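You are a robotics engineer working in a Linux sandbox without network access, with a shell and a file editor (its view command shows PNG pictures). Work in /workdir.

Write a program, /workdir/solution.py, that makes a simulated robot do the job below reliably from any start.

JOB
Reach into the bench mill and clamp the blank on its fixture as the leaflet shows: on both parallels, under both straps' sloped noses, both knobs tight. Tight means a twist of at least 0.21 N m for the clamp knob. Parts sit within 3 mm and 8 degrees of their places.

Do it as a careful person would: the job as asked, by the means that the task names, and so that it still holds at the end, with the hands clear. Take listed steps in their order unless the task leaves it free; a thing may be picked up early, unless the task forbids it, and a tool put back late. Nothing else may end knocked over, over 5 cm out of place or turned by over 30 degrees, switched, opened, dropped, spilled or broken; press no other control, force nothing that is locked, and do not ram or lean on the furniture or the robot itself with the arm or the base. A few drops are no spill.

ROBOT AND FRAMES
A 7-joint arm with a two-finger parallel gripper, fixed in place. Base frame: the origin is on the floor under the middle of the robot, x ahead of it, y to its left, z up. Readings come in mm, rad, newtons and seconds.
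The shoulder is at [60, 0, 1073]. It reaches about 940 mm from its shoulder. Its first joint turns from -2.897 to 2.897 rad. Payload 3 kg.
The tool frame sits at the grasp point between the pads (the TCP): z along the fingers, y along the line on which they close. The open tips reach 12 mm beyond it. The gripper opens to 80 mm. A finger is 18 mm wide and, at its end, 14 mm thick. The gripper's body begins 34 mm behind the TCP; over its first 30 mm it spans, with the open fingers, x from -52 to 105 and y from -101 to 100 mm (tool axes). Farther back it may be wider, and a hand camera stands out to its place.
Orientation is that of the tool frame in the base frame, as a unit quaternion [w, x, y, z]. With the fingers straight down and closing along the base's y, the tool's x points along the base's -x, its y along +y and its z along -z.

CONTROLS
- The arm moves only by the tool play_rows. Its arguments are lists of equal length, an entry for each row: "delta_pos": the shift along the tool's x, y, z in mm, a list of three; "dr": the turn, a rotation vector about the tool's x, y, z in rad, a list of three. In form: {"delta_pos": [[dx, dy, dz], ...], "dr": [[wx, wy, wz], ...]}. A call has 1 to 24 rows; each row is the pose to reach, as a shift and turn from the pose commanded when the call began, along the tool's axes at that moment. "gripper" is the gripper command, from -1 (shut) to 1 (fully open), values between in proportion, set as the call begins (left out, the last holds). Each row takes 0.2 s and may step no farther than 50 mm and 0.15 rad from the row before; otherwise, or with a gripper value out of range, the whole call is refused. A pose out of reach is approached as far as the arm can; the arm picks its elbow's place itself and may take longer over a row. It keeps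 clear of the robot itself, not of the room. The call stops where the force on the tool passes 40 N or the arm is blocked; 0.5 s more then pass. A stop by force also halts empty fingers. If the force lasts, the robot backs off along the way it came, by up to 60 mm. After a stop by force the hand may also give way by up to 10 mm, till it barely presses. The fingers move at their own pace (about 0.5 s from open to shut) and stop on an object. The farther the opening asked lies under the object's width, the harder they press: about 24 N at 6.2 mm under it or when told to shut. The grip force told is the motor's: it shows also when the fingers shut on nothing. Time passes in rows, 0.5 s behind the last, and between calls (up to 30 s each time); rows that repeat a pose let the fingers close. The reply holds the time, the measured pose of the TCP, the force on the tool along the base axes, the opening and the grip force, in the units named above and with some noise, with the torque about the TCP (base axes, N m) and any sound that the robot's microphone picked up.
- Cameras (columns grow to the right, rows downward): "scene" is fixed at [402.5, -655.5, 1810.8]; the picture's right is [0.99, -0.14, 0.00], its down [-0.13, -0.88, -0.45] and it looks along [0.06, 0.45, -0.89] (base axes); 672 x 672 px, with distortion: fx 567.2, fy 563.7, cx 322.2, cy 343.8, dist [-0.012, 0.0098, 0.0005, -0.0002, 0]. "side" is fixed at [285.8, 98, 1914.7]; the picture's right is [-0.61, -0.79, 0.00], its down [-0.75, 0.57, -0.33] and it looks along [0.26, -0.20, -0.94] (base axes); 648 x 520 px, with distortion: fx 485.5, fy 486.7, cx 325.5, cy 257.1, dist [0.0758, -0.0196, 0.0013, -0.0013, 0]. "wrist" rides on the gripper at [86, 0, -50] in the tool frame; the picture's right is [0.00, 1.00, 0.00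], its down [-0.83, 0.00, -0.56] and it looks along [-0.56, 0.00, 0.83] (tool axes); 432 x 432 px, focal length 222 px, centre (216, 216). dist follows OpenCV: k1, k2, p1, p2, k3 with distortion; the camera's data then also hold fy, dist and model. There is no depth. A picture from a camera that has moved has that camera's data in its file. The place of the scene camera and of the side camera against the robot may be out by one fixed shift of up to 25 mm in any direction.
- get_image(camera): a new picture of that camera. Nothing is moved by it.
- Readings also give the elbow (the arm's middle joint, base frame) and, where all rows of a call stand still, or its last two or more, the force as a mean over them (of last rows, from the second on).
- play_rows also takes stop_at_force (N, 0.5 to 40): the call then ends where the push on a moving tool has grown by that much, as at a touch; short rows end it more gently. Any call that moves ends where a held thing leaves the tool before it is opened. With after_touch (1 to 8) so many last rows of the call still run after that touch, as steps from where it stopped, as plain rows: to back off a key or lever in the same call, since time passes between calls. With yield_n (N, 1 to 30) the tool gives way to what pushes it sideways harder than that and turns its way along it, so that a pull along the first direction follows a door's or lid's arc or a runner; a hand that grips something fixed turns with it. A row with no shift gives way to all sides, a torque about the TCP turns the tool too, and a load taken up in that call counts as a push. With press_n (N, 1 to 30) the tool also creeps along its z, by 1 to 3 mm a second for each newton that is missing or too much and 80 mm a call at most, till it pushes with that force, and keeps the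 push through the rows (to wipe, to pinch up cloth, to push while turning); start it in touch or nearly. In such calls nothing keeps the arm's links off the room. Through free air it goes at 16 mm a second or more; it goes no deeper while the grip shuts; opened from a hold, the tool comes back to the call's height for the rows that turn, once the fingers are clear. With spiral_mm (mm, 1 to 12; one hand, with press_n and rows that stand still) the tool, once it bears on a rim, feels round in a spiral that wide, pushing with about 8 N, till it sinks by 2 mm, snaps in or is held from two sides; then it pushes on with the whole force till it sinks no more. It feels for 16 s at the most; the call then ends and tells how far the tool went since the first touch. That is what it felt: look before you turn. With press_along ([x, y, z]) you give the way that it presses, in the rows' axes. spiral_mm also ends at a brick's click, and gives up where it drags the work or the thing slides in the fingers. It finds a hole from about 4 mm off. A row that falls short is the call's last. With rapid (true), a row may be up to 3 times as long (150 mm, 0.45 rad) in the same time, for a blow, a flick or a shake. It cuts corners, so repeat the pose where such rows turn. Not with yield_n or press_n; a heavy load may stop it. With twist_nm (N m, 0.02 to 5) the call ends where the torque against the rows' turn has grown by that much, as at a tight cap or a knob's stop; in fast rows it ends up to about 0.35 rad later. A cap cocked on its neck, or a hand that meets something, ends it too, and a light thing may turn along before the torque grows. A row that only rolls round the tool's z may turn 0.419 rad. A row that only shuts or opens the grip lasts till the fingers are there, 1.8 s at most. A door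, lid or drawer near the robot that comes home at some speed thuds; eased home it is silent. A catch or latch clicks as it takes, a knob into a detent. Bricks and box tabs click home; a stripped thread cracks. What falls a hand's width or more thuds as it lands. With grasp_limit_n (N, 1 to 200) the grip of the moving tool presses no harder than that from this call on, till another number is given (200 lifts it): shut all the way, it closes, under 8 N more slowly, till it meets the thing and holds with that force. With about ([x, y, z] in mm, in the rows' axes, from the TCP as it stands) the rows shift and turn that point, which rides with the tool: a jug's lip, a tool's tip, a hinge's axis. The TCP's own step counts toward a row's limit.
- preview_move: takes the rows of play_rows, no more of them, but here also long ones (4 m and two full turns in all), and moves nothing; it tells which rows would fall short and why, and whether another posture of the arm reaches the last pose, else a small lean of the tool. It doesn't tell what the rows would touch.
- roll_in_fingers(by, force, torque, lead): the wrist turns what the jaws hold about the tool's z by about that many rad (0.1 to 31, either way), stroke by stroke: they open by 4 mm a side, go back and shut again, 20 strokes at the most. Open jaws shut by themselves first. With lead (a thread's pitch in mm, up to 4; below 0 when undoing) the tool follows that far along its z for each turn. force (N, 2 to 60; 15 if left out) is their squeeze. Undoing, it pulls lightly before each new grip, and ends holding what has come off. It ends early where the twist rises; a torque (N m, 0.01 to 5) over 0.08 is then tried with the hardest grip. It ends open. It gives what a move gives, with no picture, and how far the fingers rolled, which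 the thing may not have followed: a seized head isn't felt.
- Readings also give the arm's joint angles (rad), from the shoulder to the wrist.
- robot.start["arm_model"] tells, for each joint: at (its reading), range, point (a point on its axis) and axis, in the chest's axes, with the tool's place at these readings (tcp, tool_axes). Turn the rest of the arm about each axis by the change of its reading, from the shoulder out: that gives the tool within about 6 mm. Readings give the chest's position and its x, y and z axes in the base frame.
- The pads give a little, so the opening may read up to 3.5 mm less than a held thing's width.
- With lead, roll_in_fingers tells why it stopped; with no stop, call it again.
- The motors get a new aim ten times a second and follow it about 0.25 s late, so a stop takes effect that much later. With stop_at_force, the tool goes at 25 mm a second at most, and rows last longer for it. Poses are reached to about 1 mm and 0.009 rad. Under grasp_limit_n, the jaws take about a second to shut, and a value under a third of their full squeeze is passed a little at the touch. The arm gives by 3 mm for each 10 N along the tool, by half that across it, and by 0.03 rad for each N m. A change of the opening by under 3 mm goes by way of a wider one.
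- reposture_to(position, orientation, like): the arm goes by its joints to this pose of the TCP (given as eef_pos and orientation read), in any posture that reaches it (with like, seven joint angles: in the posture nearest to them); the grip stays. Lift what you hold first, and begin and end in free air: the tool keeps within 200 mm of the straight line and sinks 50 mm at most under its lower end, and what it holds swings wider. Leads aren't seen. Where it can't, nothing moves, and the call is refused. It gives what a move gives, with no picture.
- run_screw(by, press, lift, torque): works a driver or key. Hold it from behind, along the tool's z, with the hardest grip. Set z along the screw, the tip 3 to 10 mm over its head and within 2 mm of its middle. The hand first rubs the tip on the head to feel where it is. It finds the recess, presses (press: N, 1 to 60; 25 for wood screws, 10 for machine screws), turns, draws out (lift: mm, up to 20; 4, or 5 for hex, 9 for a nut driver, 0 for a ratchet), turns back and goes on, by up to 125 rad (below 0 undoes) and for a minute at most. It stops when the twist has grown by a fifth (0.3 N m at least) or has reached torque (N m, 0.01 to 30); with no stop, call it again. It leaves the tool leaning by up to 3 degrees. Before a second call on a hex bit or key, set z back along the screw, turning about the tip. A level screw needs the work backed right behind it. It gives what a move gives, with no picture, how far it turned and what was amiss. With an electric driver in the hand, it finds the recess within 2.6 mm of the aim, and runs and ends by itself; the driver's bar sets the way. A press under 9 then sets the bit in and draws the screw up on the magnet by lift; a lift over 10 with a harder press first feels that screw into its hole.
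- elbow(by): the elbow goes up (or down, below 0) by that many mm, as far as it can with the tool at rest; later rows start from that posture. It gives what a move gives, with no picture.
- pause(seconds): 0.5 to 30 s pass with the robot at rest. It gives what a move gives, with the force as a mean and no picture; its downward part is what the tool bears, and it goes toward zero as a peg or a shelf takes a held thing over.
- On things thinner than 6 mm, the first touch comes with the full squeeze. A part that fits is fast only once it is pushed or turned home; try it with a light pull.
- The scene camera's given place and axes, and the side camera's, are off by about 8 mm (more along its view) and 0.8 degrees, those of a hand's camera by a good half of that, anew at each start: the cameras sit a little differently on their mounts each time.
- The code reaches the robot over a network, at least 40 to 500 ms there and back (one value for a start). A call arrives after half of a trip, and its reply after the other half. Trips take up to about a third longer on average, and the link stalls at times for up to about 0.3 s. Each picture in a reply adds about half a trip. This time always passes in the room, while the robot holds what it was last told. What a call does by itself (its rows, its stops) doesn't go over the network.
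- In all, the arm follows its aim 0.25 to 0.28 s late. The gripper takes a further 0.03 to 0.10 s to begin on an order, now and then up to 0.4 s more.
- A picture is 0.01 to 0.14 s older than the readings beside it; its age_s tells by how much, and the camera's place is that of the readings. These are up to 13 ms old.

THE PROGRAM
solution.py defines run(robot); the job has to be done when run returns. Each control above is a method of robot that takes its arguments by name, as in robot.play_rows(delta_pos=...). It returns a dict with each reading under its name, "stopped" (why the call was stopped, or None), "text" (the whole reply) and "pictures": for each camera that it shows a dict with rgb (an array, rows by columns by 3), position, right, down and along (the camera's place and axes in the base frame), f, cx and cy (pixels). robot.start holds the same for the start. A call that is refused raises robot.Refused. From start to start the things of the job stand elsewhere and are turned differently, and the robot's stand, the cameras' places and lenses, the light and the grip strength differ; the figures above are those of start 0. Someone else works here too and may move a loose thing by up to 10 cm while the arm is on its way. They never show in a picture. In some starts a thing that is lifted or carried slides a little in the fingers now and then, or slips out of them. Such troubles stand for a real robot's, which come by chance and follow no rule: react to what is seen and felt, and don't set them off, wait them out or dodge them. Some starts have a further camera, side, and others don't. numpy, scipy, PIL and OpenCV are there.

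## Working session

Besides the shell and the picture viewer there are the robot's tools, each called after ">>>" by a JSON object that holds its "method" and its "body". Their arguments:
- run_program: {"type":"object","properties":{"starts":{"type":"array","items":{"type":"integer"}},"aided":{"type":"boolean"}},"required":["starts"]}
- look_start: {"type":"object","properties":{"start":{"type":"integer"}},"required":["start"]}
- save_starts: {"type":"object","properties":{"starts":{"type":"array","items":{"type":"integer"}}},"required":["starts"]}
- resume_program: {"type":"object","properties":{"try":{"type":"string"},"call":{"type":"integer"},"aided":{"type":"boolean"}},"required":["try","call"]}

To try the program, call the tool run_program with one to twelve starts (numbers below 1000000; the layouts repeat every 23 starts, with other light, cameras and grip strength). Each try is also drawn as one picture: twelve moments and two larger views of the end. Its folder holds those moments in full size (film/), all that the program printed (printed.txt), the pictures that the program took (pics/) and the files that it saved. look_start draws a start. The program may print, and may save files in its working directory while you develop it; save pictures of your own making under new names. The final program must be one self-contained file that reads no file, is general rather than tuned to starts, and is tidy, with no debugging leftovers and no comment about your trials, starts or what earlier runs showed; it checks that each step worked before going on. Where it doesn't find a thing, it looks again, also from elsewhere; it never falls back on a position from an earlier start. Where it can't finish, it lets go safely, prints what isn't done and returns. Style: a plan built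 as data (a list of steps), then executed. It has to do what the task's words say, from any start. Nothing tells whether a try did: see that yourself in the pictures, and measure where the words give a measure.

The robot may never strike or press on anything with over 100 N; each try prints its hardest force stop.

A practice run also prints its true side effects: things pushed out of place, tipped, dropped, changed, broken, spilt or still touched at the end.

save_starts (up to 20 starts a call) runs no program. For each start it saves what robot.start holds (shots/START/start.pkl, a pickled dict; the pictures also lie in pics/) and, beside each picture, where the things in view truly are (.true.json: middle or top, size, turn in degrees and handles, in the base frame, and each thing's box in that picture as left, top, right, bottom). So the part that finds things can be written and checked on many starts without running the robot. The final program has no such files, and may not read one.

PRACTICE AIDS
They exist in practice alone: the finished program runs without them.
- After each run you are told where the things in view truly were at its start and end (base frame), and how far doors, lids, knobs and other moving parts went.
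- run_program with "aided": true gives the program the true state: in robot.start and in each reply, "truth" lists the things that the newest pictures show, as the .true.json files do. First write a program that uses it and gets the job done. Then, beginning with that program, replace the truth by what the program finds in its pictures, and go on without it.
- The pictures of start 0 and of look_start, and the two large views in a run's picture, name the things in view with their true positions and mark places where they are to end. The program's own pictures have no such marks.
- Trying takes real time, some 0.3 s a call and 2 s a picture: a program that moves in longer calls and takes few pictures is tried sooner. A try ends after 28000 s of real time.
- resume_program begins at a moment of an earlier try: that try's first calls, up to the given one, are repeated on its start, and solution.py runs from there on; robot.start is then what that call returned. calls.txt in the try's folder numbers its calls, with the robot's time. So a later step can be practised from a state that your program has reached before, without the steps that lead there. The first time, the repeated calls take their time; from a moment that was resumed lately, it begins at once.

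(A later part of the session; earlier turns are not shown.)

```bash
cd /workdir && cat src/g_cell.py src/h_sight.py src/i_job.py
```

```text
# ------------------------------------------------------------------------------ getting about the mill

TRAVEL_MARGIN = 20.0
LOOSE_PARTS = box((-260, 600), (-1000, 1000), (BENCH - 30, BENCH + 12))
SURVEY_OF_FIXTURE = [((-110, 0, 270), 0, 0, 0), ((-10, 0, 150), 0, 0, 0), ((25, 0, 105), 0, -0.33, 0),
                     ((-20, -70, 135), 0.5, -0.15, 0), ((-20, 70, 135), -0.5, -0.15, 0),
                     ((-40, 50, 120), QUARTER, -0.1, 0), ((0, 10, 90), QUARTER, -0.2, 0)]


class Cell(Planner):
    """The arm at the mill: knows where the mill is and finds ways around it."""

    def __init__(self, robot):
        self.arm = Arm(robot)
        super().__init__(self.arm.chain, np.eye(4))
        self.load = np.empty((0, 3))

    def hand_at(self, position, heading, pitch=0.0, roll=0.0):
        return self.mill @ hand_pose(position, heading, pitch, roll)

    @property
    def hand(self):
        """The tool's pose in the mill's frame."""
        return inverse(self.mill) @ self.arm.tool

    def clearance(self, postures, solids, opening=None):
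        """The least gap between the solids and the arm with its load, for each posture."""
        chain = self.arm.chain
        points = np.vstack([hand_points(self.arm.opening if opening is None else opening), self.load])
        return np.minimum(arm_gaps(chain, self.mill, postures, solids),
                          gaps(inverse(self.mill) @ chain.forward(postures)[0], points, solids, 60))

    def waypoints(self, goal):
        """Poses above both ends of a trip, and in front of the mill beside and between them."""
        ends = [inverse(self.mill) @ end for end in (self.arm.tool, goal)]
        found = []
        for end, height in itertools.product(ends, (60, 95, 140, 200)):
            heading = np.arctan2(-end[0, 1], end[1, 1])
            x, y, z = end[:3, 3]
            found += [pose((0, 0, max(height - z, 0))) @ end, hand_pose((x, y, height), heading)]
            found += [hand_pose((front, beside, height), heading) for front in (-110, -150) for beside in {y, np.clip(y, -215, 215)}]
        return [self.mill @ one for one in found]

    def route(self, goal, margin=TRAVEL_MARGIN, opening=None):
        """The shortest chain of joint moves to goal that keeps the margin, as (pose, posture) pairs."""
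        poses = [self.arm.tool, goal, *self.waypoints(goal)]
        postures, room = self.arm.chain.solve(poses)
        if room[1] < JOINT_ROOM:
            return None
        postures[0], room[0] = self.arm.joints, np.inf
        solids = self.furniture + [LOOSE_PARTS]
        room_at = np.minimum(self.clearance(postures, solids, opening), margin)
        usable = [index for index in range(len(poses)) if index < 2 or (room[index] > JOINT_ROOM and room_at[index] >= margin)]
        places = (inverse(self.mill) @ poses)[:, :3, 3]
        tolls = 80 + 2 * (-110 - places[:, 0]).clip(0)
        queue, done = [(0.0, [0])], set()
        while queue:
            queue.sort(reverse=True)
            cost, path = queue.pop()
            if path[-1] in done:
                continue
            if len(path) > 1:
                first, second = path[-2:]
                count = int(abs(postures[first] - postures[second]).max() / 0.06) + 8
                needed = np.interp(np.linspace(0, 1, count), (0, 0.3, 0.7, 1), (room_at[first], margin, margin, room_at[second]))
                if (self.clearance(np.linspace(postures[first], postures[second], count), solids, opening) < needed - 3).any():
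                    continue
            if path[-1] == 1:
                return [(poses[index], postures[index]) for index in path[1:]]
            done.add(path[-1])
            queue += [(cost + tolls[index] + np.linalg.norm(places[index] - places[path[-1]]), path + [index])
                      for index in usable if index not in done]
        return self.route(goal, margin / 2, opening) if margin > 12 else None

    def travel(self, goal, margin=TRAVEL_MARGIN):
        legs = self.route(goal, margin)
        if legs is None:
            raise Trouble("no free way for the arm")
        for target, posture in legs:
            if not self.arm.swing(target, posture):
                raise Trouble(f"the arm was stopped on its way ({self.arm.reply['stopped']})")

    def reachable(self, goals, margin=TRAVEL_MARGIN):
        """Those of the poses that the arm can take with the margin all round."""
        postures, room = self.arm.chain.solve(goals)
        fine = (room > JOINT_ROOM) & (self.clearance(postures, self.furniture) >= margin)
        return [goal for goal, good in zip(goals, fine) if good]

    def spot_mill(self, pictures):
        """The mill's rough place from these pictures, else from new ones with the arm swung aside."""
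        arm, first = self.arm, self.arm.joints
        for swing in (None, 0.6, -0.6, 0):
            if swing is not None:
                posture = np.array([first[0] + first[2] + swing, -0.6, 0, 2.3, 0, 1.4, 0])
                arm.swing(arm.chain.forward(posture[None])[0][0], posture)
                pictures = {camera: arm.look(camera) for camera in pictures}
            for some in (list(pictures.values()), *([one] for one in pictures.values())):
                place = rough_mill_place(some)
                if place is not None:
                    yield place

    def measure_fixture(self, place):
        """Look at the fixture from several sides; fit its place and the hand camera's mount to that."""
        self.mill, self.arm.mount[:] = mill_pose(place), 0
        pictures, shares = [], []
        for view in SURVEY_OF_FIXTURE:
            for goal in self.reachable([self.hand_at(*view)], 15):
                self.travel(goal, TRAVEL_MARGIN if pictures else 60)
                picture = self.arm.look()
                guess = search_fixture(picture, place, *((14, 0.015) if pictures else (60, 0.09)))
                mount = self.arm.mount.copy()
                better, shares = fit_fixture(pictures + [picture], [place] * len(pictures) + [guess], self.arm.mount)
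                if min(shares) > 0.55:
                    pictures, place, self.mill = pictures + [picture], better, mill_pose(better)
                else:
                    self.arm.mount[:] = mount
            if not pictures:
                return False
        self.first_views = pictures
        print(f"fixture at {place[:3].round(1)}, turned {np.degrees(place[3]):.1f} degrees, from {len(pictures)} views")
        return len(pictures) >= 4

    def find_fixture(self):
        start = self.arm.robot.start["pictures"]
        pictures = {camera: self.arm.as_picture(camera, data) for camera, data in start.items()}
        if not any(self.measure_fixture(place) for place in self.spot_mill(pictures)):
            raise Trouble("the fixture was not found")


# ----------------------------------------------------------------------------- keeping track of parts

ON_BENCH = box((-230, 320), (-700, 700), (BENCH - 10, 0))
SURVEY_OF_BENCH = [[((x, side * y, z), side * heading, pitch) for x, y, z, heading, pitch in views]
                   for views in ([(-100, 260, 200, 0, 0), (-130, 250, 160, 0.3, 0.1), (-170, 250, 130, 0.4, 0.2)],
                                 [(-100, 400, 110, 0, 0), (-100, 340, 110, 0.4, 0.1), (-130, 290, 110, 0.7, 0.2)],
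                                 [(-170, 130, 110, QUARTER, -0.2), (-170, 60, 110, 0.8, -0.2)],
                                 [(20, 340, 60, 0, 0.2), (-40, 330, 60, 0.2, 0.3), (-120, 300, 60, 0.3, 0.4)])
                   for side in (1, -1)]
IN_FINGERS = np.array([4, 0.3, 4, 0.005, 0.1, 0.005])
HELD_STAGES = [(5, False), (3, False), *FINE_STAGES]


class Sight(Cell):
    """Knows where the parts are."""

    def __init__(self, robot):
        super().__init__(robot)
        self.loose, self.seated = [], []

    def others(self, part):
        return [other.solid() for other in self.loose + self.seated if other is not part]

    def in_view(self, picture, part):
        """The share of a part that the picture would show."""
        points = apply(part.frame, part.kind.points)
        seen = picture.holds(picture.project(apply(self.mill, points))) & ~picture.behind_fingers(apply(self.mill, points))
        return np.mean(seen & ~hidden(apply(inverse(self.mill), picture.eye()), points, MILL_BODY + [self.leaflet]))

    def observe(self, picture, kinds=KINDS):
        """Bring the list of loose parts up to date with a picture."""
        found = find_parts(picture, self.mill, MILL_BODY + [BACK_OF_BENCH, self.leaflet], ON_BENCH, kinds)
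        found = [part for part in found if self.in_view(picture, part) > 0.6]
        colours = {kind.colour for kind in kinds}
        kept = [old for old in self.loose if old.kind.colour not in colours or self.in_view(picture, old) < 0.95]
        for part in found:
            same = [old for old in self.loose if old.kind.colour == part.kind.colour and np.linalg.norm(old.centre - part.centre) < 22]
            part.range = np.linalg.norm(apply(self.mill, part.centre) - picture.eye()) / self.in_view(picture, part) ** 2
            kept = [old for old in kept if old not in same]
            kept.insert(0, same[0] if same and same[0].range < 0.6 * part.range and
                        np.linalg.norm(same[0].centre - part.centre) < 5 else part)
        self.loose = [part for kind in KINDS for part in [part for part in kept if part.kind is kind][:self.to_seat(kind)]]

    def to_seat(self, kind):
        return len(SEATS[kind]) - sum(part.kind is kind for part in self.seated)

    def lying(self, kind):
        return [part for part in self.loose if part.kind is kind]

    def look_from(self, views):
        """A picture from the first of these views that the arm can get to."""
        for goal in self.reachable([self.hand_at(*view) for view in views], 15):
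            if self.route(goal):
                self.travel(goal)
                return self.arm.look()
        return None

    def survey(self):
        """Find the leaflet's stand, and the parts in front of the mill and on both sides."""
        self.observe(self.first_views[0])
        for views in SURVEY_OF_BENCH[1::-1]:
            picture = self.look_from(views)
            if picture is not None and views is SURVEY_OF_BENCH[0]:
                self.leaflet = find_leaflet(picture, self.mill, self.leaflet)
            if picture is not None:
                self.observe(picture)

    def search(self, kind):
        """Look from one place after another till the parts of a kind are found."""
        for views in SURVEY_OF_BENCH:
            picture = self.look_from(views)
            if picture is not None:
                self.observe(picture)
            if len(self.lying(kind)) == self.to_seat(kind):
                return

    def find_again(self, part):
        """The part as a new picture shows it, in the turn nearest to the known one; None if it has gone."""
        self.observe(self.arm.look())
        for again in self.lying(part.kind):
            frame = min((again.frame @ twin for twin in part.kind.twins), key=lambda twin: apart(twin, part.frame)[1])
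            gap, angle = apart(frame, part.frame)
            if gap < 12 and angle < 0.25:
                again.frame = frame
                return again
        return None

    def in_fingers(self, kind, expected):
        """The held part's pose in the tool's frame, and the share of its edges found."""
        picture, tool = self.arm.look(), self.arm.tool
        frame, share = fit_part([picture], kind, picture.tool @ expected, picture.tool, IN_FINGERS, HELD_STAGES)
        return inverse(picture.tool) @ frame, share


# ------------------------------------------------------------------------------------ handling the parts

ENGAGEMENT = {PARALLEL: (40, 7), BLANK: (25, 10), STRAP: (32, 20), KNOB: (18, 6)}
DRAG_FORCE = 8.0
THREAD_PITCH, TIGHT = 1.25, 0.3


def describe(frame):
    return f"{frame[:3, 3].round(1)} {np.degrees(turn_of(frame)).round(1)}"


class Job(Sight):
    """Takes the parts from the bench to their seats."""

    def go(self, tool, pace=25.0):
        if not self.arm.line(self.mill @ tool, pace):
            raise Trouble(f"the arm was stopped ({self.arm.reply['stopped']})")

    def next_move(self, kind):
        seats = [seat for seat in SEATS[kind] if all(np.linalg.norm(part.centre - seat[:3, 3]) > 8 for part in self.seated)]
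        for move in self.moves(self.lying(kind), seats, self.loose + self.seated):
            if self.route(self.mill @ backed_off(move.part.frame @ move.grasp.holds), opening=move.grasp.openings):
                return move
        return None

    def approach(self, move):
        """Hover over the part and look at it. Tells whether the move still fits."""
        grasp = move.grasp
        self.arm.grip(grasp.openings)
        self.travel(self.mill @ backed_off(move.part.frame @ grasp.holds))
        part = self.find_again(move.part)
        if part is None:
            print("   not there")
            return False
        print("   refined", describe(inverse(move.part.frame) @ part.frame), round(part.score, 2))
        if move.way == "drag":
            move.goal = shifted(part.frame, move.goal[:3, 3] - move.part.centre)
        move.part, tool = part, part.frame @ grasp.holds
        return np.isfinite(self.tightness(tool[None], grasp.openings, self.others(part), slack=1.0)[0])

    def pick(self, move):
        """Take the part and lift it. Gives its pose in the tool's frame, or None."""
        arm, part, grasp = self.arm, move.part, move.grasp
        tool = part.frame @ grasp.holds
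        self.go(backed_off(tool, 35))
        if not arm.feel(self.mill @ tool, 4):
            expected = inverse(self.hand) @ part.frame
            expected[1, 3] = 0
            arm.grip(0)
            held, share = self.in_fingers(part.kind, expected)
            print("   gripped", arm.opening, arm.reply["grasp_force"], describe(inverse(expected) @ held), round(share, 2))
            if abs(arm.opening - grasp.widths + 1) < 3.5:
                self.loose.remove(part)
                self.load, arm.held_width, self.t0 = apply(held, part.kind.points), arm.opening, arm.reply["t"]
                self.go(backed_off(self.hand), 12)
                return held
            arm.grip(grasp.openings)
        self.go(backed_off(tool))
        self.observe(arm.look())
        return None

    def bring(self, move, held):
        """Carry the held part to above its goal and look at it there."""
        self.travel(self.mill @ raised(move.goal @ inverse(held)))
        now, share = self.in_fingers(move.part.kind, held)
        print("   brought", self.arm.opening, describe(inverse(held) @ now), round(share, 2))
        return now

    def let_go(self, move):
        print("   held for", round(self.arm.reply["t"] - self.t0, 1))
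        self.arm.grip(max(min(move.grasp.widths + 2 * LETTING_GO, 80), self.arm.opening) if move.way == "seat" else move.grasp.openings)
        self.load = np.empty((0, 3))
        self.go((raised if move.way == "seat" else backed_off)(self.hand))

    def lower(self, move, held, approach, engagement):
        """Lower the held part to its goal, up to a touch. Gives how far above the goal it ends."""
        arm, tool = self.arm, move.goal @ inverse(held)
        self.go(raised(tool, approach), 15)
        if not arm.feel(self.mill @ raised(tool, engagement + 3), 5):
            arm.feel(self.mill @ raised(tool, -3), 1.5)
        print("   lowered", describe(inverse(move.goal) @ self.hand @ held), arm.reply["wrist_force"])
        return (self.hand @ held - move.goal)[2, 3]

    def carry(self, move):
        held = self.pick(move)
        if held is not None:
            self.lower(move, self.bring(move, held), 15, 0)
            self.let_go(move)
            self.loose.append(Part(move.part.kind, move.goal))
            self.observe(self.arm.look())

    def drag(self, move):
        arm, tool = self.arm, move.part.frame @ move.grasp.holds
        self.go(backed_off(tool, 20))
        self.go(raised(tool, 6))
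        if arm.feel(self.mill @ raised(tool, -5), 1.5, 2):
            print("   touched", describe(inverse(tool) @ self.hand))
            shift = self.mill[:3, :3] @ (move.goal[:3, 3] - move.part.centre)
            count = int(np.linalg.norm(shift) / 6) + 2
            start = self.hand
            for rows in np.array_split(np.arange(count), count // 20 + 1):
                path = [shifted(arm.aim, shift * step / count) for step in np.r_[0, 0, rows - rows[0] + 1, len(rows)]]
                if arm.press(path, DRAG_FORCE)["stopped"]:
                    break
                print("   dragged", (self.hand - start)[:3, 3].round(1), arm.reply["wrist_force"])
            move.part.frame, move.part.range = shifted(move.part.frame, (self.hand - start)[:3, 3] * (1, 1, 0)), np.inf
        self.go(raised(self.hand, 8))
        self.go(backed_off(self.hand, HOVER - 8))
        self.observe(arm.look())

    def seat(self, move):
        arm, kind = self.arm, move.part.kind
        held = self.pick(move)
        if held is None:
            return
        held = self.bring(move, held)
        height = self.lower(move, held, *ENGAGEMENT[kind])
        if kind is KNOB:
            arm.held_width = 0
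            for _ in range(3):
                reply = arm.note(arm.robot.roll_in_fingers(by=31, force=20, torque=TIGHT, lead=THREAD_PITCH))
                arm.aim = arm.tool
                print("   rolled", describe(self.hand), arm.opening, reply["wrist_force"], reply["ft_torque"])
                if reply["stopped"]:
                    break
        elif height > 2:
            arm.press([arm.aim] * 3, 10, spiral_mm=3)
            print("   spiral", describe(inverse(move.goal) @ self.hand @ held), arm.reply["wrist_force"])
        self.let_go(move)
        frame, share = fit_part([arm.look()], kind, self.mill @ move.goal, self.mill, np.array([2, 2, 2, 0.03, 0.03, 0.05]), HELD_STAGES)
        print("   seen", describe(inverse(self.mill @ move.goal) @ frame), round(share, 2))
        self.seated.append(Part(kind, move.goal))

    def install(self, kind):
        """Put one more part of a kind in its seat."""
        left = self.to_seat(kind)
        for _ in range(12):
            if not self.lying(kind):
                self.search(kind)
            move = self.next_move(kind)
            if move is None:
                raise Trouble(f"no {kind.name} can be reached")
            print(move.way, kind.name, move.part.centre.round(), move.goal[:3, 3].round(), round(move.cost), "w", move.grasp.widths, "t", self.arm.reply["t"])
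            try:
                if self.approach(move):
                    getattr(self, move.way)(move)
            except Lost:
                print("   LOST", kind.name, "after", round(self.arm.reply["t"] - self.t0, 1), "at", self.hand[:3, 3].round())
                self.load = np.empty((0, 3))
                self.arm.grip(move.grasp.widths)
                self.arm.line(self.mill @ raised(self.hand, max(30 - self.hand[2, 3], 0) if abs(self.hand[1, 3]) > 200 else 50))
                self.observe(self.arm.look())
                if len(self.lying(kind)) < self.to_seat(kind):
                    self.arm.grip(80)
                    for view in self.first_views:
                        self.travel(view.tool)
                        self.arm.look()
                    self.search(kind)
                if len(self.lying(kind)) < self.to_seat(kind):
                    print("   SKIPPED")
                    self.seated.append(Part(kind, move.goal if move.way == "seat" else pose((0, 0, -200))))
            if self.to_seat(kind) < left:
                return
        raise Trouble(f"the {kind.name} could not be seated")


PLAN = [("find the fixture", Job.find_fixture),
        ("find the parts", Job.survey),
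        ("first parallel in its pocket", Job.install, PARALLEL),
        ("second parallel in its pocket", Job.install, PARALLEL),
        ("blank on the parallels", Job.install, BLANK),
        ("first strap on its stud", Job.install, STRAP),
        ("second strap on its stud", Job.install, STRAP),
        ("first knob tight", Job.install, KNOB),
        ("second knob tight", Job.install, KNOB)]


def run(robot):
    job = Job(robot)
    for index, (name, action, *arguments) in enumerate(PLAN):
        try:
            action(job, *arguments)
        except (Trouble, robot.Refused) as trouble:
            print(f"stopped: {trouble}; not done: {', '.join(step[0] for step in PLAN[index:])}")
            return
        print(f"done: {name}")
```

```bash
cd /workdir && cat src/b_camera.py src/d_parts.py
```

```text
# ------------------------------------------------------------------------------------------- pictures

CAMERA_IN_TOOL = pose((86.2, 0, -50.2), -0.5974 * Y) @ pose(turn=QUARTER * Z)
MOUNT_SPREAD = np.array([5, 5, 5, 0.01, 0.01, 0.01])
FINGER_ROW = 275
FINGER_OUTLINE = np.vstack([lattice((-10, 10), (0.3, 15), (-10, 13)), lattice((-12, 12), (6, 30), [-40])])


class Picture:
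    """A picture with its camera. The hand camera's pose is the tool's, corrected by `mount`."""

    def __init__(self, data, tool_position=None, mount=None, opening=0.0):
        self.rgb = np.asarray(data["rgb"], np.float32)[..., :3]
        self.grey = cv2.GaussianBlur(self.rgb.mean(2), (0, 0), 0.6)
        colour = cv2.GaussianBlur(self.rgb, (0, 0), 0.8) + 4
        red, green, blue = np.moveaxis(colour / colour.mean(2, keepdims=True), 2, 0)
        self.greenness = green - (red + blue) / 2
        self.likeness = {"red": np.clip((red - green - 0.3) / 0.5, 0, 1), "blue": np.clip((blue - green - 0.1) / 0.2, 0, 1)}
        self.likeness["steel"] = np.clip((0.16 - self.greenness) / 0.11, 0, 1) * (1 - sum(self.likeness.values())).clip(0)
        self.focal = np.array([data["f"], data.get("fy", data["f"])], float)
        self.centre = np.array([data["cx"], data["cy"]], float)
        self.size = np.array(self.grey.shape[::-1])
        self.mount, self.opening = mount, opening
        axes = Rotation.from_matrix(np.array([data["right"], data["down"], data["along"]], float).T)
        self.given = pose(data["position"], axes.as_rotvec())
        if mount is not None:
            self.tool = self.given @ inverse(CAMERA_IN_TOOL)
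            self.tool[:3, 3] = tool_position
            self.given = self.tool @ CAMERA_IN_TOOL

    def camera(self, mount=None):
        mount = self.mount if mount is None else mount
        return self.given if mount is None else self.given @ pose(mount[:3], mount[3:])

    def eye(self):
        return self.camera()[:3, 3]

    def project(self, points, mount=None):
        camera = self.camera(mount)
        seen = (points - camera[:3, 3]) @ camera[:3, :3]
        return self.focal * seen[..., :2] / np.maximum(seen[..., 2:], 1.0) + self.centre

    def on_level(self, pixels, height):
        """Where the rays through these pixels meet a level plane."""
        camera = self.camera()
        flat = (np.asarray(pixels, float) - self.centre) / self.focal
        rays = np.concatenate([flat, np.ones_like(flat[..., :1])], -1) @ camera[:3, :3].T
        return camera[:3, 3] + rays * (height - camera[2, 3]) / np.minimum(rays[..., 2:], -1e-3)

    def holds(self, pixels, border=3):
        return ((pixels > border) & (pixels < self.size - 1 - border)).all(-1)

    def behind_fingers(self, points):
        if self.mount is None:
            return np.zeros(len(points), bool)
        local = inverse(self.tool)
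        return hidden(apply(local, self.eye()), apply(local, points), both_sides(FINGER_OUTLINE + self.opening / 2 * Y))


def sample(image, pixels):
    return map_coordinates(image, [pixels[..., 1], pixels[..., 0]], order=1, mode="nearest")


def line_edge(start, end, bright, count):
    """Edge samples, one row each: the point, the edge's direction and the way to its brighter side."""
    start, end = np.asarray(start, float), np.asarray(end, float)
    share = (np.arange(count)[:, None] + 1) / (count + 1)
    return np.hstack([start + share * (end - start), np.tile([*unit(end - start), *bright], (count, 1))])


def circle_edge(centre, radius, bright_outside, count):
    angle = np.arange(count) * 2 * np.pi / count
    out = np.c_[np.cos(angle), np.sin(angle), 0 * angle]
    return np.hstack([centre + radius * out, np.cross(Z, out), out if bright_outside else -out])


def edge_pixels(picture, frame, edges):
    """The samples in the picture: their pixels, and the directions across and along them."""
    at, ahead, aside = (picture.project(apply(frame, edges[:, :3] + 0.1 * step))
                        for step in (0, edges[:, 3:6], edges[:, 6:9]))
    along = unit(ahead - at)
    across = np.c_[-along[:, 1], along[:, 0]]
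    return at, across * np.where(((aside - at) * across).sum(1, keepdims=True) < 0, -1, 1), along


def profiles(image, at, across, along, reach):
    """The image's slope across each sample, in half pixels from -reach to reach."""
    offsets = np.arange(-reach - 0.5, reach + 0.6, 0.5)
    line = at[:, None] + offsets[:, None] * across[:, None]
    value = np.mean([sample(image, line + side * along[:, None]) for side in (-0.7, 0, 0.7)], 0)
    return value[:, 2:] - value[:, :-2]


def steepest(slopes, floor):
    """The offset of each profile's peak in pixels, and whether it is a clear one."""
    rows, middle = np.arange(len(slopes)), slopes.shape[1] // 2
    peak = np.clip(slopes.argmax(1), 1, slopes.shape[1] - 2)
    before, top, after = (slopes[rows, peak + step] for step in (-1, 0, 1))
    fine = np.clip((before - after) / (2 * np.minimum(before - 2 * top + after, -1e-6)), -1, 1)
    return (peak - middle + fine) / 2, (top >= before) & (top >= after) & (top > floor)


def robust_fit(misses, guess, prior, spread, scale, rounds=4):
    """Gauss-Newton with Cauchy weights. `misses` gives pixel errors; `spread` weighs the prior."""
    values = np.array(guess, float)
    for _ in range(rounds):
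        miss = misses(values)
        slope = np.array([misses(values + step) - miss for step in np.diag(spread) * 1e-3]).T * 1e3
        weight = 1 / (1 + (miss / scale) ** 2)
        normal = slope.T @ (slope * weight[:, None]) + np.eye(len(values))
        values -= spread * np.linalg.solve(normal, slope.T @ (weight * miss) + (values - prior) / spread)
    return values


# ------------------------------------------------------------------------------------------ the parts

def hull_edges(points):
    """A convex body's edge samples, once for each face, with its normal and its neighbour's appended."""
    hull, found = ConvexHull(points), []
    for triangle, own, neighbours in zip(hull.simplices, hull.equations[:, :3], hull.neighbors):
        for corner, other in enumerate(hull.equations[neighbours, :3]):
            if own @ other < 0.9999:
                start, end = points[np.delete(triangle, corner)]
                count = max(int(np.linalg.norm(end - start) / 2.5) - 1, 1)
                edge = line_edge(start, end, unit(own @ other * own - other), count)
                found.append(np.hstack([edge, np.tile([*own, *other], (count, 1))]))
    return np.vstack(found)


class Kind:
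    """A kind of part: x along it, z up as it is used, the origin in its middle.

    `pieces` are convex bodies, the main one first. `rests` are the turns in which it can lie, the
    one in which it is used first. `twins` are the turns about z that change nothing. Let go with a
    lean of up to `settles`, it falls into the nearest rest.
    """

    def __init__(self, name, colour, pieces, rests, twins, settles, hole=0.0):
        self.name, self.colour, self.pieces, self.settles = name, colour, pieces, settles
        self.corners, self.solids = np.vstack(pieces), [solid(piece) for piece in pieces]
        self.half = abs(self.corners).max(0)
        self.twins = [pose(turn=angle * Z) for angle in np.arange(twins) * 2 * np.pi / twins]
        self.rests = [shifted(rest, -apply(rest, self.corners)[:, 2].min() * Z) for rest in (pose(turn=turn) for turn in rests)]
        self.edges = hull_edges(pieces[0])
        self.outer = len(self.edges)
        for up in (Z, -Z) if hole else ():
            self.edges = np.vstack([self.edges, np.hstack([circle_edge(up * self.half, hole, True, 16), np.tile([*up, 0, 0, 0], (16, 1))])])
        self.points = np.unique(np.vstack([self.corners, self.edges[::3, :3]]).round(1), axis=0)

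    def seen_edges(self, frame, eye, outline):
        """The edge samples that face the eye; if `outline`, only those around the telling colour."""
        edges = self.edges[:self.outer if outline else None]
        sight = unit(apply(inverse(frame), eye) - edges[:, :3])
        own, other = (sight * edges[:, 9:12]).sum(1), (sight * edges[:, 12:]).sum(1)
        if outline and self.colour == "steel":
            return edges[edges[:, 9:12] @ frame[2, :3] > 0.7]
        crease = ((edges[:, 9:12] * edges[:, 12:]).sum(1) < 0.9) & (own > other) & (not outline)
        return edges[(own > 0) & ((other <= 0) | crease)]


PARALLEL = Kind("parallel", "steel", [lattice((-38, 38), (-6, 6), (-12, 12))], [0 * X, QUARTER * X], 2, 0.2)
BLANK = Kind("blank", "steel", [lattice((-40, 40), (-24, 24), (-11, 11))], [0 * X, QUARTER * X], 2, 1.05)
STRAP = Kind("strap", "blue", [extruded([(-30.5, -7), (30.5, -7), (30.5, -1), (15.6, 7), (-30.5, 7)], (-12, 12))],
             [0 * X, QUARTER * X, -QUARTER * X, np.pi * X], 1, 0.5, hole=5.2)
KNOB = Kind("knob", "red", [turned([(15.7, -1.5), (15.9, 10.3), (15, 12.5)]), turned([(9.1, -12.5), (9.1, -1.5)], 12)],
            [0 * X, QUARTER * Y, np.pi * Y], 24, 0.3)
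KINDS = [PARALLEL, BLANK, STRAP, KNOB]


@dataclass(eq=False)
class Part:
    """A part and its pose in the mill's frame."""
    kind: Kind
    frame: np.ndarray
    score: float = 0.0
    range: float = np.inf

    @property
    def centre(self):
        return self.frame[:3, 3]

    @property
    def upright(self):
        return self.frame[2, 2] > 0.95

    def solid(self):
        return solid(apply(self.frame, self.kind.corners))


def contrast(picture, at, across, along, reach):
    """The change of colour across each sample, whichever way it goes."""
    return np.linalg.norm([profiles(picture.rgb[..., channel], at, across, along, reach) for channel in range(3)], axis=0)


def match_part(picture, kind, frame, reach, outline):
    """Model points, the pixels where the picture shows them, their normals, and the share found."""
    edges = kind.seen_edges(frame, picture.eye(), outline)
    at, across, along = edge_pixels(picture, frame, edges)
    usable = picture.holds(at) & ~picture.behind_fingers(apply(frame, edges[:, :3]))
    if outline:
        offset, clear = steepest(profiles(picture.likeness[kind.colour], at, across, along, reach), 0.15)
    else:
        offset, clear = steepest(contrast(picture, at, across, along, reach), 7.0)
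    keep = usable & clear
    share = (keep & (abs(offset) < 0.75)).sum() / max(usable.sum(), 0.5 * len(edges), 1)
    return edges[keep, :3], (at + offset[:, None] * across)[keep], across[keep], share


ON_A_LEVEL = np.array([8, 8, 0.01, 1e-4, 1e-4, 0.2])
COARSE_STAGES = [(5, True), (3, True)]
FINE_STAGES = [(2, False), (1.5, False)]


def fit_part(pictures, kind, frame, axes, freedom, stages):
    """Fit a part's pose to its edges. `freedom` is how far it may shift along and turn about `axes`.

    Gives the pose and the share of the edges that were found.
    """
    pivot = axes.copy()
    pivot[:3, 3] = frame[:3, 3]
    local, values = inverse(pivot) @ frame, np.zeros(6)

    def moved(trial):
        return pivot @ pose(trial[:3], trial[3:]) @ local

    def misses(trial):
        return np.concatenate([((picture.project(apply(moved(trial), points)) - pixels) * across).sum(1)
                               for picture, (points, pixels, across, _) in zip(pictures, found)])

    for reach, outline in stages:
        found = [match_part(picture, kind, moved(values), reach, outline) for picture in pictures]
        values = robust_fit(misses, values, 0, freedom, 0.25 * reach, 3)
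    return moved(values), np.mean([match_part(picture, kind, moved(values), 1.5, False)[3] for picture in pictures])


def filled(pixels, shape):
    """The mask of the pixels' convex hull."""
    polygon = cv2.convexHull(np.round(16 * np.clip(pixels, -2000, 2000)).astype(np.int32))
    return cv2.fillConvexPoly(np.zeros(shape, np.uint8), polygon, 1, cv2.LINE_8, 4)


def stencil(picture, kind, frame, origin=(0, 0), shape=None):
    """1 where the picture should show the part's telling colour, -1 on the knob's hub in front of it."""
    main, *others = (apply(frame, piece) for piece in kind.pieces)
    shape = shape or picture.grey.shape
    mask = filled(picture.project(main[main[:, 2] > frame[2, 3]] if kind.colour == "steel" else main) - origin, shape)
    mask = mask.astype(np.float32)
    for piece in others:
        if (piece.mean(0) - main.mean(0)) @ (picture.eye() - main.mean(0)) > 0:
            mask *= 1 - 2.0 * filled(picture.project(piece) - origin, shape)
    return mask


def best_cover(picture, evidence, blob, kind, rest, level):
    """How much of the evidence near a blob a part lying on the level can cover, and at which pose."""
    rows, columns = np.nonzero(blob)
    height, middle = level + rest[2, 3], np.array([columns.mean(), rows.mean()])
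    centre = picture.on_level(middle, height)
    scale = picture.focal[0] / max((centre - picture.eye()) @ picture.camera()[:3, 2], 50)
    radius = int(1.3 * scale * np.linalg.norm(kind.half)) + 2
    window = np.pad(evidence, radius)[rows.min():rows.max() + 2 * radius + 1, columns.min():columns.max() + 2 * radius + 1]
    span = np.pi if kind is not KNOB else 2 * np.pi if abs(rest[2, 2]) < 0.5 else 0.1
    covers = []
    for yaw in np.arange(0, span, np.pi / 30):
        frame = pose(centre - rest[2, 3] * Z, yaw * Z) @ rest
        mask = stencil(picture, kind, frame, middle - radius, (2 * radius + 1,) * 2)
        _, cover, _, place = cv2.minMaxLoc(cv2.matchTemplate(window, mask, cv2.TM_CCORR))
        found = picture.on_level(np.add(place, (columns.min(), rows.min())), height)
        covers.append((cover, shifted(frame, found - centre)))
    return max(covers, key=lambda entry: entry[0])


def explain_blob(picture, evidence, blob, kinds, level):
    """A score of up to 1, and the kind and pose that explain a blob best."""
    guesses = [(*best_cover(picture, evidence, blob, kind, rest, level), kind) for kind in kinds for rest in kind.rests]
    most, results = max(guess[0] for guess in guesses), []
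    for cover, rough, kind in guesses:
        for flip in ((0, np.pi) if kind is STRAP else (0,)) if cover >= 0.6 * most else ():
            start = pose(rough[:3, 3], flip * Z) @ shifted(rough, -rough[:3, 3])
            frame, share = fit_part([picture], kind, start, np.eye(4), ON_A_LEVEL, COARSE_STAGES + FINE_STAGES)
            mask = stencil(picture, kind, frame)
            rim = cv2.dilate(abs(mask), np.ones((9, 9))) > cv2.dilate(abs(mask), np.ones((3, 3)))
            fill = (evidence * mask).sum() / max(abs(mask).sum(), 1) - evidence[rim].clip(0).sum() / max(rim.sum(), 1)
            results.append(((share + fill) / 2 - 0.05 * (frame[2, 2] < 0.95), kind, frame))
    return max(results, key=lambda result: result[0], default=(0, None, None))


def colour_evidence(picture, mill, colour, solids, region, height):
    """For each pixel from -1 to 1 whether it has the colour; 0 where that tells nothing."""
    pixels = lattice(*(range(0, size, 2) for size in picture.size[::-1]))[:, ::-1]
    spots = picture.on_level(pixels, mill[2, 3] + height + (0 if colour == "steel" else 12))
    local, eye = apply(inverse(mill), spots), apply(inverse(mill), picture.eye())
    known = (distance(local, [region]) < 45) & ~hidden(eye, local, solids) & ~picture.behind_fingers(spots)
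    if colour == "steel":
        known &= distance(local, [BENCH_TOP]) < 1
    known = cv2.resize(known.reshape(picture.size[::-1] // 2).astype(np.uint8), picture.size)
    return (2 * picture.likeness[colour] - 1).astype(np.float32) * cv2.erode(known, np.ones((3, 3)))


def find_parts(picture, mill, solids, region, kinds=KINDS, height=BENCH):
    """The parts that the picture shows lying at a height within a region, where no solid hides them."""
    found = []
    for colour in sorted({kind.colour for kind in kinds}):
        evidence = colour_evidence(picture, mill, colour, solids, region, height)
        alike = [kind for kind in KINDS if kind.colour == colour]
        for _ in range(7):
            patches = cv2.morphologyEx((evidence > 0).astype(np.uint8), cv2.MORPH_OPEN, np.ones((3, 3)))
            _, labels, stats, _ = cv2.connectedComponentsWithStats(patches)
            areas = np.r_[0, stats[1:, cv2.CC_STAT_AREA]]
            if areas.max() < 40:
                break
            blob = labels == areas.argmax()
            score, kind, frame = explain_blob(picture, evidence, blob, alike, mill[2, 3] + height)
            if score > 0.5:
                found.append(Part(kind, inverse(mill) @ frame, score))
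                blob = cv2.dilate(filled(picture.project(apply(frame, kind.corners)), blob.shape), np.ones((3, 3))) > 0
            evidence[blob] = 0
    return [part for part in found if distance(part.centre, [region]) <= 0]
```

```bash
cd /workdir && cat src/c_mill.py; cat tools/db.py tools/logwrap.py tools/build.py tools/o.sh tools/pic.py tools/calls.py tools/t_sim.py; ls; ls tries 2>/dev/null | tail -20
```

```text
# --------------------------------------------------------------------------------- finding the fixture

HOUSING = solid(extruded([(-150, -90), (-150, -20), (-134, -20), (190, 372), (400, 372), (400, -90)], (-210, 210)))
AROUND_MILL = np.vstack([lattice(range(-190, 200, 55), [-330, -245, 245, 330], [BENCH]),
                         lattice([-195, -165], range(-200, 201, 50), [BENCH])])
NOT_BENCH = np.vstack([lattice(range(-130, 390, 100), [-200, 200], [-90]),
                       lattice([-135], range(-200, 201, 50), [-90, -45]),
                       lattice([-250], range(-400, 401, 100), [BENCH]),
                       [[x, y, 1.2 * x + 128] for x in (-80, 0, 80, 160) for y in (-200, 200)]])
DARK_IN_MILL = np.vstack([lattice([-140], range(-200, 201, 50), [-40]),
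                          lattice([-110, 110, 170], [-160, -45, 45, 160], [-55])])


def spread_out(places, points):
    """The points of the mill's frame in the base frame, for each place (x, y, z, yaw) of the mill."""
    cos, sin = np.cos(places[:, 3:]), np.sin(places[:, 3:])
    x, y, z = points.T
    return np.stack([cos * x - sin * y, sin * x + cos * y, z + 0 * cos], -1) + places[:, None, :3]


def mill_scorer(picture):
    """A function that rates places of the mill: green bench around it, none on it, and dark within."""
    green, bright = picture.greenness > 0.11, picture.grey
    level = np.median(bright[green]) if green.any() else 120
    green &= bright > 0.35 * level
    green, dark = (cv2.GaussianBlur(mask.astype(np.float32), (0, 0), 4)
                   for mask in (green, (bright < 0.72 * level) & ~green))

    def look(places, points, image):
        pixels = picture.project(spread_out(places, points))
        inside = picture.holds(pixels, 0)
        pixels = np.where(inside[..., None], pixels + 0.5, 0).astype(int)
        return image[pixels[..., 1], pixels[..., 0]], inside

    def score(places):
        offset = picture.eye() - places[:, :3]
        cos, sin = np.cos(places[:, 3]), np.sin(places[:, 3])
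        eyes = np.c_[cos * offset[:, 0] + sin * offset[:, 1], cos * offset[:, 1] - sin * offset[:, 0], offset[:, 2]]
        value, inside = look(places, AROUND_MILL, green)
        total = ((1.3 * value - 0.3) * (inside & ~behind(eyes, AROUND_MILL, HOUSING))).sum(1)
        value, inside = look(places, NOT_BENCH, green)
        total -= 2 * (value * inside).sum(1)
        value, inside = look(places, DARK_IN_MILL, dark)
        return total + ((1.3 * value - 0.3) * inside).sum(1)

    return score


def rough_mill_place(pictures):
    """The mill's place (x, y, z, yaw) to a few cm, or None where no place stands out."""
    scorers = [mill_scorer(picture) for picture in pictures]

    def score(places):
        return np.concatenate([sum(scorer(some) for scorer in scorers)
                               for some in np.array_split(places, len(places) // 2000 + 1)])

    places = lattice(range(-600, 1000, 30), range(-990, 1000, 30), [BENCH_HEIGHT - BENCH],
                     np.radians(range(-70, 71, 5)))
    places = places[abs(np.hypot(places[:, 0], places[:, 1]) - 690) < 310]
    places[:, 3] += np.arctan2(places[:, 1], places[:, 0])
    scores = score(places)
    best = places[scores.argmax()]
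    rival = scores[np.hypot(*(places - best)[:, :2].T) > 120].max()
    near = best + lattice(range(-40, 41, 5), range(-40, 41, 5), [0], np.radians(range(-6, 7)))
    scores = score(near)
    if scores.max() < max(20, 1.25 * rival):
        return None
    return np.average(near, axis=0, weights=np.exp(scores - scores.max()))


def fixture_edges(eye, fine):
    """The edges of the table and plate, and if `fine` of the pockets, pins and studs, seen from eye."""
    edges = []
    for out, side in ((X, Y), (-X, Y), (Y, X), (-Y, X)):
        count = 40 if side is Y else 20
        middle, half = out * (80, 150, 0) - 16 * Z, side * (80, 150, 0)
        edges.append(line_edge(middle - half, middle + half, -out, count))
        middle, half = out * (55, 115, 0), side * (55, 115, 0)
        beyond = (eye - middle) @ out
        if not 0 < beyond < 0.2 * eye[2]:
            edges.append(line_edge(middle - half, middle + half, -out if beyond > 0 else out, count))
        for pocket in (POCKET_X * X, -POCKET_X * X) if fine else ():
            middle, half = pocket + out * (6.7, 38.8, 0), side * (6.7, 38.8, 0)
            if (middle - eye) @ out > 0.15 * eye[2]:
                edges.append(line_edge(middle - half, middle + half, out, 20 if side is Y else 5))
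    if fine:
        pins = np.vstack([lattice([-28.7, 28.7], [-28, 28], [28]), lattice([0], [-44.7, 44.7], [28])])
        edges += [circle_edge(pin, 2.0, False, 10) for pin in pins]
        edges += [circle_edge(np.array([0, y, STUD_TOP]), 3.0, False, 16) for y in (-STUD_Y, STUD_Y)]
    return np.vstack(edges)


def mill_pose(place):
    return pose(place[:3], place[3] * Z)


def search_fixture(picture, place, span, yaw_span):
    """The place near a given one at which the outlines of the table and plate meet the most contrast."""
    edges = fixture_edges(apply(inverse(mill_pose(place)), picture.eye()), False)[::2]
    across = edge_pixels(picture, mill_pose(place), edges)[1]
    grain = np.linalg.norm(picture.eye() - place[:3]) / picture.focal[0]
    soft = cv2.GaussianBlur(np.log(picture.grey + 20), (0, 0), 1.3)
    slope_y, slope_x = np.gradient(soft)
    steps = np.arange(-span, span + 1, 2 * grain)
    turns = np.arange(-yaw_span, yaw_span + 0.001, 0.015)
    best = []
    for rise, turn in itertools.product((-8, -4, 0, 4, 8), turns):
        places = place + lattice(steps, steps, [rise], [turn])
        pixels = picture.project(spread_out(places, edges[:, :3]))
        usable = picture.holds(pixels) & (pixels[..., 1] < FINGER_ROW)
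        column, row = np.moveaxis(np.where(usable[..., None], pixels + 0.5, 0).astype(int), -1, 0)
        slope = slope_x[row, column] * across[:, 0] + slope_y[row, column] * across[:, 1]
        scores = (np.clip(slope, -0.02, 0.08) * usable).sum(1)
        best.append((scores.max(), places[scores.argmax()]))
    return max(best, key=lambda entry: entry[0])[1]


def match_fixture(picture, place, reach, fine):
    """Model points, the pixels where the picture shows them, their normals, and the share found."""
    frame = mill_pose(place)
    edges = fixture_edges(apply(inverse(frame), picture.eye()), fine)
    at, across, along = edge_pixels(picture, frame, edges)
    offset, clear = steepest(profiles(picture.grey, at, across, along, reach), 2.0)
    usable = picture.holds(at) & (at[:, 1] < FINGER_ROW)
    keep = clear & usable
    share = (keep & (abs(offset) < 0.8)).sum() / max(usable.sum(), 60)
    return edges[keep, :3], (at + offset[:, None] * across)[keep], across[keep], share


def fit_fixture(pictures, places, mount):
    """Fit the mill's place and the hand camera's mount (changed in place) to all pictures at once.

    `places` are first guesses, one for each picture. Gives the place and each picture's share of
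    edges that lie where the fit puts them.
    """
    place = places[-1]
    for stage, (reach, fine) in enumerate(((4, False), (3, False), (2, True), (1.5, True))):
        found = [match_fixture(picture, guess if stage == 0 else place, reach, fine)
                 for picture, guess in zip(pictures, places)]

        def misses(values):
            frame = mill_pose(values[6:])
            return np.concatenate([((picture.project(apply(frame, points), values[:6]) - pixels) * across).sum(1)
                                   for picture, (points, pixels, across, _) in zip(pictures, found)])

        values = np.r_[mount, place]
        for scale in (6, 1.5) if stage == 0 else (0.4,):
            values = robust_fit(misses, values, np.r_[np.zeros(6), place], np.r_[MOUNT_SPREAD, 20, 20, 20, 0.1], scale)
        mount[:], place = values[:6], values[6:]
    return place, [match_fixture(picture, place, 2, True)[3] for picture in pictures]


LEAFLET_WIDTH, LEAFLET_SLOPE = 440.0, np.array([138, 0, 266])
LEAFLET_BODY = extruded([(-8, 0), (132, 272), (270, 0)], (-10, LEAFLET_WIDTH + 10))


def find_leaflet(picture, mill, otherwise):
    """The leaflet's stand as a solid in the mill's frame, if the picture shows it."""
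    rim = [(0, y, 0) for y in range(10, 400, 25)] + [share * LEAFLET_SLOPE for share in (0.05, 0.1, 0.15, 0.2, 0.25)]
    inward = np.array([0.03 * LEAFLET_SLOPE] * 16 + [8 * Y] * 5)
    places = lattice(range(120, 300, 6), range(220, 400, 6), [BENCH], np.radians(range(0, 46, 2)))
    green = cv2.GaussianBlur((picture.greenness > 0.11).astype(np.float32), (0, 0), 1.5)
    inside, outside = (sample(green, picture.project(apply(mill, spread_out(places, rim + side * inward))))
                       for side in (1, -1))
    scores = (outside - inside).mean(1)
    return solid(apply(mill_pose(places[scores.argmax()]), LEAFLET_BODY)) if scores.max() > 0.5 else otherwise


import sys, glob, json, pickle, re, numpy as np
sys.path.insert(0,'/workdir/tools')
import sol
from sol import *
def rundir(s): return sorted(glob.glob(f'/workdir/runs/00[678]_start{s}'))[0]
def mill_of(s):
    t=open(rundir(s)+'/printed.txt').read()
    m=re.search(r'MILL (\[.*?\]) (\S+) (\[.*?\])',t)
    return pose(eval(m[1]),float(m[2])*Z), np.array(eval(m[3]))
EXTRA={2:[('clamp strap',[483,91,747],178)],15:[('clamp knob',[547,268,752],161)],17:[('clamp knob',[896,302,752],-122)],19:[('clamp knob',[643,418,752],20)]}
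def truth(s):
    out={}
    for f in glob.glob(f'/workdir/shots/{s}/pics/*.true.json'):
        for t in json.load(open(f))['things']: out[(t['name'],tuple(t['centre']))]=(t['name'],t['centre'],t['yaw'])
    return sorted(list(out.values())+EXTRA.get(s,[]))
def pictures(path,mount):
    """wrist pictures of a logged run"""
    log=pickle.load(open(path+'/log.pkl','rb')); out=[]; last=None
    for i,(name,kw,r) in enumerate(log):
        if not isinstance(r,dict): continue
        if 'eef_pos' in r: last=r
        if name=='get_image' and kw['camera']=='wrist':
            p=Picture(r['pictures']['wrist'],np.array(last['eef_pos']),mount,last['width']); p.call=i; out.append(p)
    return out
def tri(obs,M):
    A=np.zeros((3,3));b=np.zeros(3)
    for p,px in obs:
        C=inverse(M)@p.camera(); d=C[:3,:3]@np.r_[(np.array(px)-p.centre)/p.focal,1]; d/=np.linalg.norm(d); N=np.eye(3)-np.outer(d,d); A+=N; b+=N@C[:3,3]
    return np.linalg.solve(A,b)
def run_mill(path):
    m=re.search(r'MILL (\[.*?\]) (\S+) (\[.*?\])',open(path+'/printed.txt').read())
    return pose(eval(m[1]),float(m[2])*Z), np.array(eval(m[3]))
def big(p,k=2): return cv2.resize(np.ascontiguousarray(p.rgb[...,::-1]).astype(np.uint8),None,fx=k,fy=k,interpolation=cv2.INTER_CUBIC)
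def wire(im,p,pts,k=2,col=(0,255,255),closed=False):
    pts=np.asarray(pts,float)
    if closed: pts=np.vstack([pts,pts[:1]])
    for a,b in zip(pts[:-1],pts[1:]):
        L=np.linspace(a,b,30); C=p.camera(); L=L[(L-C[:3,3])@C[:3,2]>10]
        if len(L)>1: cv2.polylines(im,[np.round(((p.project(L)+0.5)*k-0.5)*16).astype(np.int32)],False,col,1,cv2.LINE_AA,4)
np.set_printoptions(suppress=True,linewidth=200,precision=2)
class Dummy:
    class Refused(Exception): pass
    def __init__(self,start): self.start=start
def load(run): return pickle.load(open(f'/workdir/runs/{run}/log.pkl','rb'))
def restore(run,call=None,log=None):
    """the job as it stood just before this call"""
    import os
    log=log or load(run); call=len(log) if call is None else call
    j=Job(Dummy(log[0][2])); f=f'/workdir/runs/{run}/states.pkl'
    if os.path.exists(f):
        st=pickle.load(open(f,'rb'))[call]; P=lambda ps:[Part(KINDS[k],*r) for k,*r in ps]
        j.mill,j.leaflet,j.load,j.loose,j.seated=st['mill'],st['leaflet'],st['load'],P(st['loose']),P(st['seated']); j.arm.mount[:]=st['mount']
    else:
        m=re.search(r'fixture at \[(.*?)\], turned (\S+)',open(f'/workdir/runs/{run}/out.txt').read()); j.mill=pose([float(v) for v in m[1].split()],np.radians(float(m[2]))*Z)
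        j.leaflet=pickle.load(open('/workdir/tools/leaflets.pkl','rb'))[int(run.split('start')[1])%23]
    j.arm.note([r for _,_,r in log[:call] if isinstance(r,dict) and 'eef_pos' in r][-1]); j.log=log
    return j
def pic_at(j,i):
    last=[r for _,_,r in j.log[:i] if isinstance(r,dict) and 'eef_pos' in r][-1]
    return Picture(j.log[i][2]['pictures']['wrist'],np.array(last['eef_pos']),j.arm.mount,last['width'])
def things(j,i,name=''):
    T=j.log[i][2]['truth']; T=T['things'] if isinstance(T,dict) else T
    return [(t['name'],apply(inverse(j.mill),t['centre']).round(1).tolist(),round(t['yaw']-np.degrees(turn_of(j.mill)[2])),t.get('tilt')) for t in T if name in t['name']]
def hp(T):
    h=np.arctan2(-T[0,1],T[1,1]); return f'{T[:3,3].round()} h{np.degrees(h):.0f} p{np.arcsin(T[:3,2]@direction(h)):.2f} r{np.arcsin(T[2,1]):.2f}'
def quat_pose(p,q): w,*v=q; return pose(p,Rotation.from_quat([*v,w]).as_rotvec())
import pickle as _pickle
_out = []
_print = print
def print(*a):
    _out.append(' '.join(str(x) for x in a))
np.set_printoptions(suppress=True, linewidth=200)
_jobs, _states = [], {}
_init = Job.__init__
def _new(self, robot):
    _init(self, robot); _jobs.append(self)
Job.__init__ = _new
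def _snap(i):
    for j in _jobs[:1]:
        P = lambda ps: [(KINDS.index(p.kind), p.frame.copy(), p.score, p.range) for p in ps]
        _states[i] = dict(mill=j.mill, leaflet=j.leaflet, load=j.load, loose=P(j.loose), seated=P(j.seated), mount=j.arm.mount.copy(), line=len(_out))
class _Logged:
    def __init__(self, robot):
        self._r = robot; self.start = robot.start; self.Refused = robot.Refused; self.log = [('start', {}, robot.start)]
    def __getattr__(self, name):
        f = getattr(self._r, name)
        def call(**kw):
            _snap(len(self.log))
            try:
                r = f(**kw)
            except self.Refused as e:
                print('   REFUSED', name, e); self.log.append((name, kw, e.args)); raise
            self.log.append((name, kw, r))
            extra = [l for l in r['text'].split('\n') if not l.startswith('stopped in row') and l.split(':')[0] not in ('stops so far','stopped',"joints allow a turn about the tool's z of",'truth','t','eef_pos','orientation','wrist_force','ft_torque','width','grasp_force','joint angles','elbow','chest position','chest axes','taken','mean force')]
            if extra or (r['stopped'] and 'as much as was asked' not in r['stopped']): print('   #%d' % (len(self.log) - 1), name, (r['stopped'] or '').replace('the force on the tool changed by as much as was asked','touch').split(';')[0], extra or '')
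            return r
        return call
_run = run
def run(robot):
    robot = _Logged(robot)
    try:
        _run(robot)
    finally:
        open('out.txt', 'w').write('\n'.join(_out) + '\n'); _print(_out[-1][:150])
        _snap(len(robot.log)); _pickle.dump(_states, open('states.pkl', 'wb'))
        _pickle.dump(robot.log, open('log.pkl', 'wb'))
import glob,sys
def clean(): return ''.join(open(f).read() for f in sorted(glob.glob('/workdir/src/[a-z]_*.py'))).rstrip()+'\n'
if __name__=='__main__':
    s=clean(); open('/workdir/tools/sol.py','w').write(s)
    for extra in sys.argv[1:]: s+='\n\n'+open(extra).read()
    open('/workdir/solution.py','w').write(s)
#!/bin/bash
# o.sh run [from] [to]
f=/workdir/runs/$1/out.txt
sed -E "s/'stops so far[^']*',? ?//" $f | grep -v -E '^done|(play_rows|reposture_to) +\[\]|touch \[\]' | sed -n "${2:-1},${3:-999}p" | cut -c1-${4:-150}
"""pic.py out cols width run:call ... : montage of the wrist pictures taken at (or last before) these calls"""
import sys,pickle,cv2,numpy as np
from mont import mont
logs={};ims=[]
for a in sys.argv[4:]:
    if ':' in a: run,c=a.split(':')
    else: c=a
    log=logs.setdefault(run,None) or pickle.load(open(f'/workdir/runs/{run}/log.pkl','rb')); logs={run:log}
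    i=int(c) if int(c)>=0 else len(log)+int(c)
    while not(log[i][0]=='get_image'): i-=1
    im=np.ascontiguousarray(list(log[i][2]['pictures'].values())[0]['rgb'][...,2::-1]); cv2.putText(im,f'{run}:{i}',(3,12),0,.4,(0,255,255)); ims.append(im)
mont(ims,'/workdir/view/'+sys.argv[1],int(sys.argv[2]),int(sys.argv[3]))
from db import *
def show(path,a,b):
    log=pickle.load(open(path+'/log.pkl','rb'))
    m=re.search(r'fixture at \[(.*?)\], turned (\S+)',open(path+'/out.txt').read()); M=pose([float(v) for v in m[1].split()],np.radians(float(m[2]))*Z)
    for i,(n,kw,r) in enumerate(log):
        if not a<=i<=b: continue
        if not isinstance(r,dict): print(i,n,r); continue
        o={k:v for k,v in kw.items() if k not in('delta_pos','dr','position','orientation','like','press_along')}
        s=''
        if 'eef_pos' in r:
            w,*v=r['orientation']; T=inverse(M)@pose(r['eef_pos'],Rotation.from_quat([*v,w]).as_rotvec()); h=np.arctan2(-T[0,1],T[1,1])
            s=f"t{r['t']} {T[:3,3].round(1)} h{np.degrees(h):.0f} p{np.arcsin(T[:3,2]@direction(h)):.2f} F{(np.array(r['wrist_force'])@M[:3,:3]).round(1)} T{(np.array(r['ft_torque'])@M[:3,:3]).round(2)} w{r['width']}"
        print(i,n[:9],len(kw.get('dr',[])) or '',o or '',s,(r['stopped'] or '')[:45])
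if __name__=='__main__': show(glob.glob('/workdir/runs/'+sys.argv[1]+'*')[0],int(sys.argv[2]),int(sys.argv[3]))
from t_plan import *
def dsc(m):
    T=m.part.frame@m.grasp.holds; h=np.arctan2(-T[0,1],T[1,1])
    return f'h{np.degrees(h):.0f} p{np.arcsin(T[:3,2]@direction(h)):.2f} r{np.arcsin(T[2,1]):.1f} w{m.grasp.widths:.0f}'
def simulate(pl,parts):
    out=''; seated=[]; ok=True
    for kind in KINDS:
        seats=list(SEATS[kind]); n=0
        while seats:
            n+=1; t=time.time()
            m=next(pl.moves([p for p in parts if p.kind is kind],seats,parts+seated),None)
            if m is None or n>9:
                out+=f'!!{kind.name} {[p.centre[:2].round().tolist() for p in parts if p.kind is kind]} '; ok=False
                parts=[p for p in parts if p.kind is not kind]; seated+=[Part(kind,s) for s in seats]; break
            if m.way=='seat':
                out+=f'{kind.name[0]}{m.cost:.0f} '; parts.remove(m.part); seated.append(Part(kind,m.goal)); seats=[s for s in seats if np.linalg.norm(s[:3,3]-m.goal[:3,3])>1]
            else:
                out+=f'[{m.way[0]}{m.cost:.0f} {m.part.centre[0]:.0f},{m.part.centre[1]:.0f}>{m.goal[0,3]:.0f},{m.goal[1,3]:.0f} {dsc(m)}]'; m.part.frame=m.goal
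    return out,ok
def one(s):
    pl,parts=setup(s); t=time.time()
    out,ok=simulate(pl,parts)
    return f'{s}: {out}{time.time()-t:.0f}s'
if __name__=='__main__':
    from multiprocessing import Pool
    for r in Pool(2).imap(one,eval(sys.argv[1])): print(r,flush=True)
pics
runs
shots
solution.py
src
start0
tools
view
```

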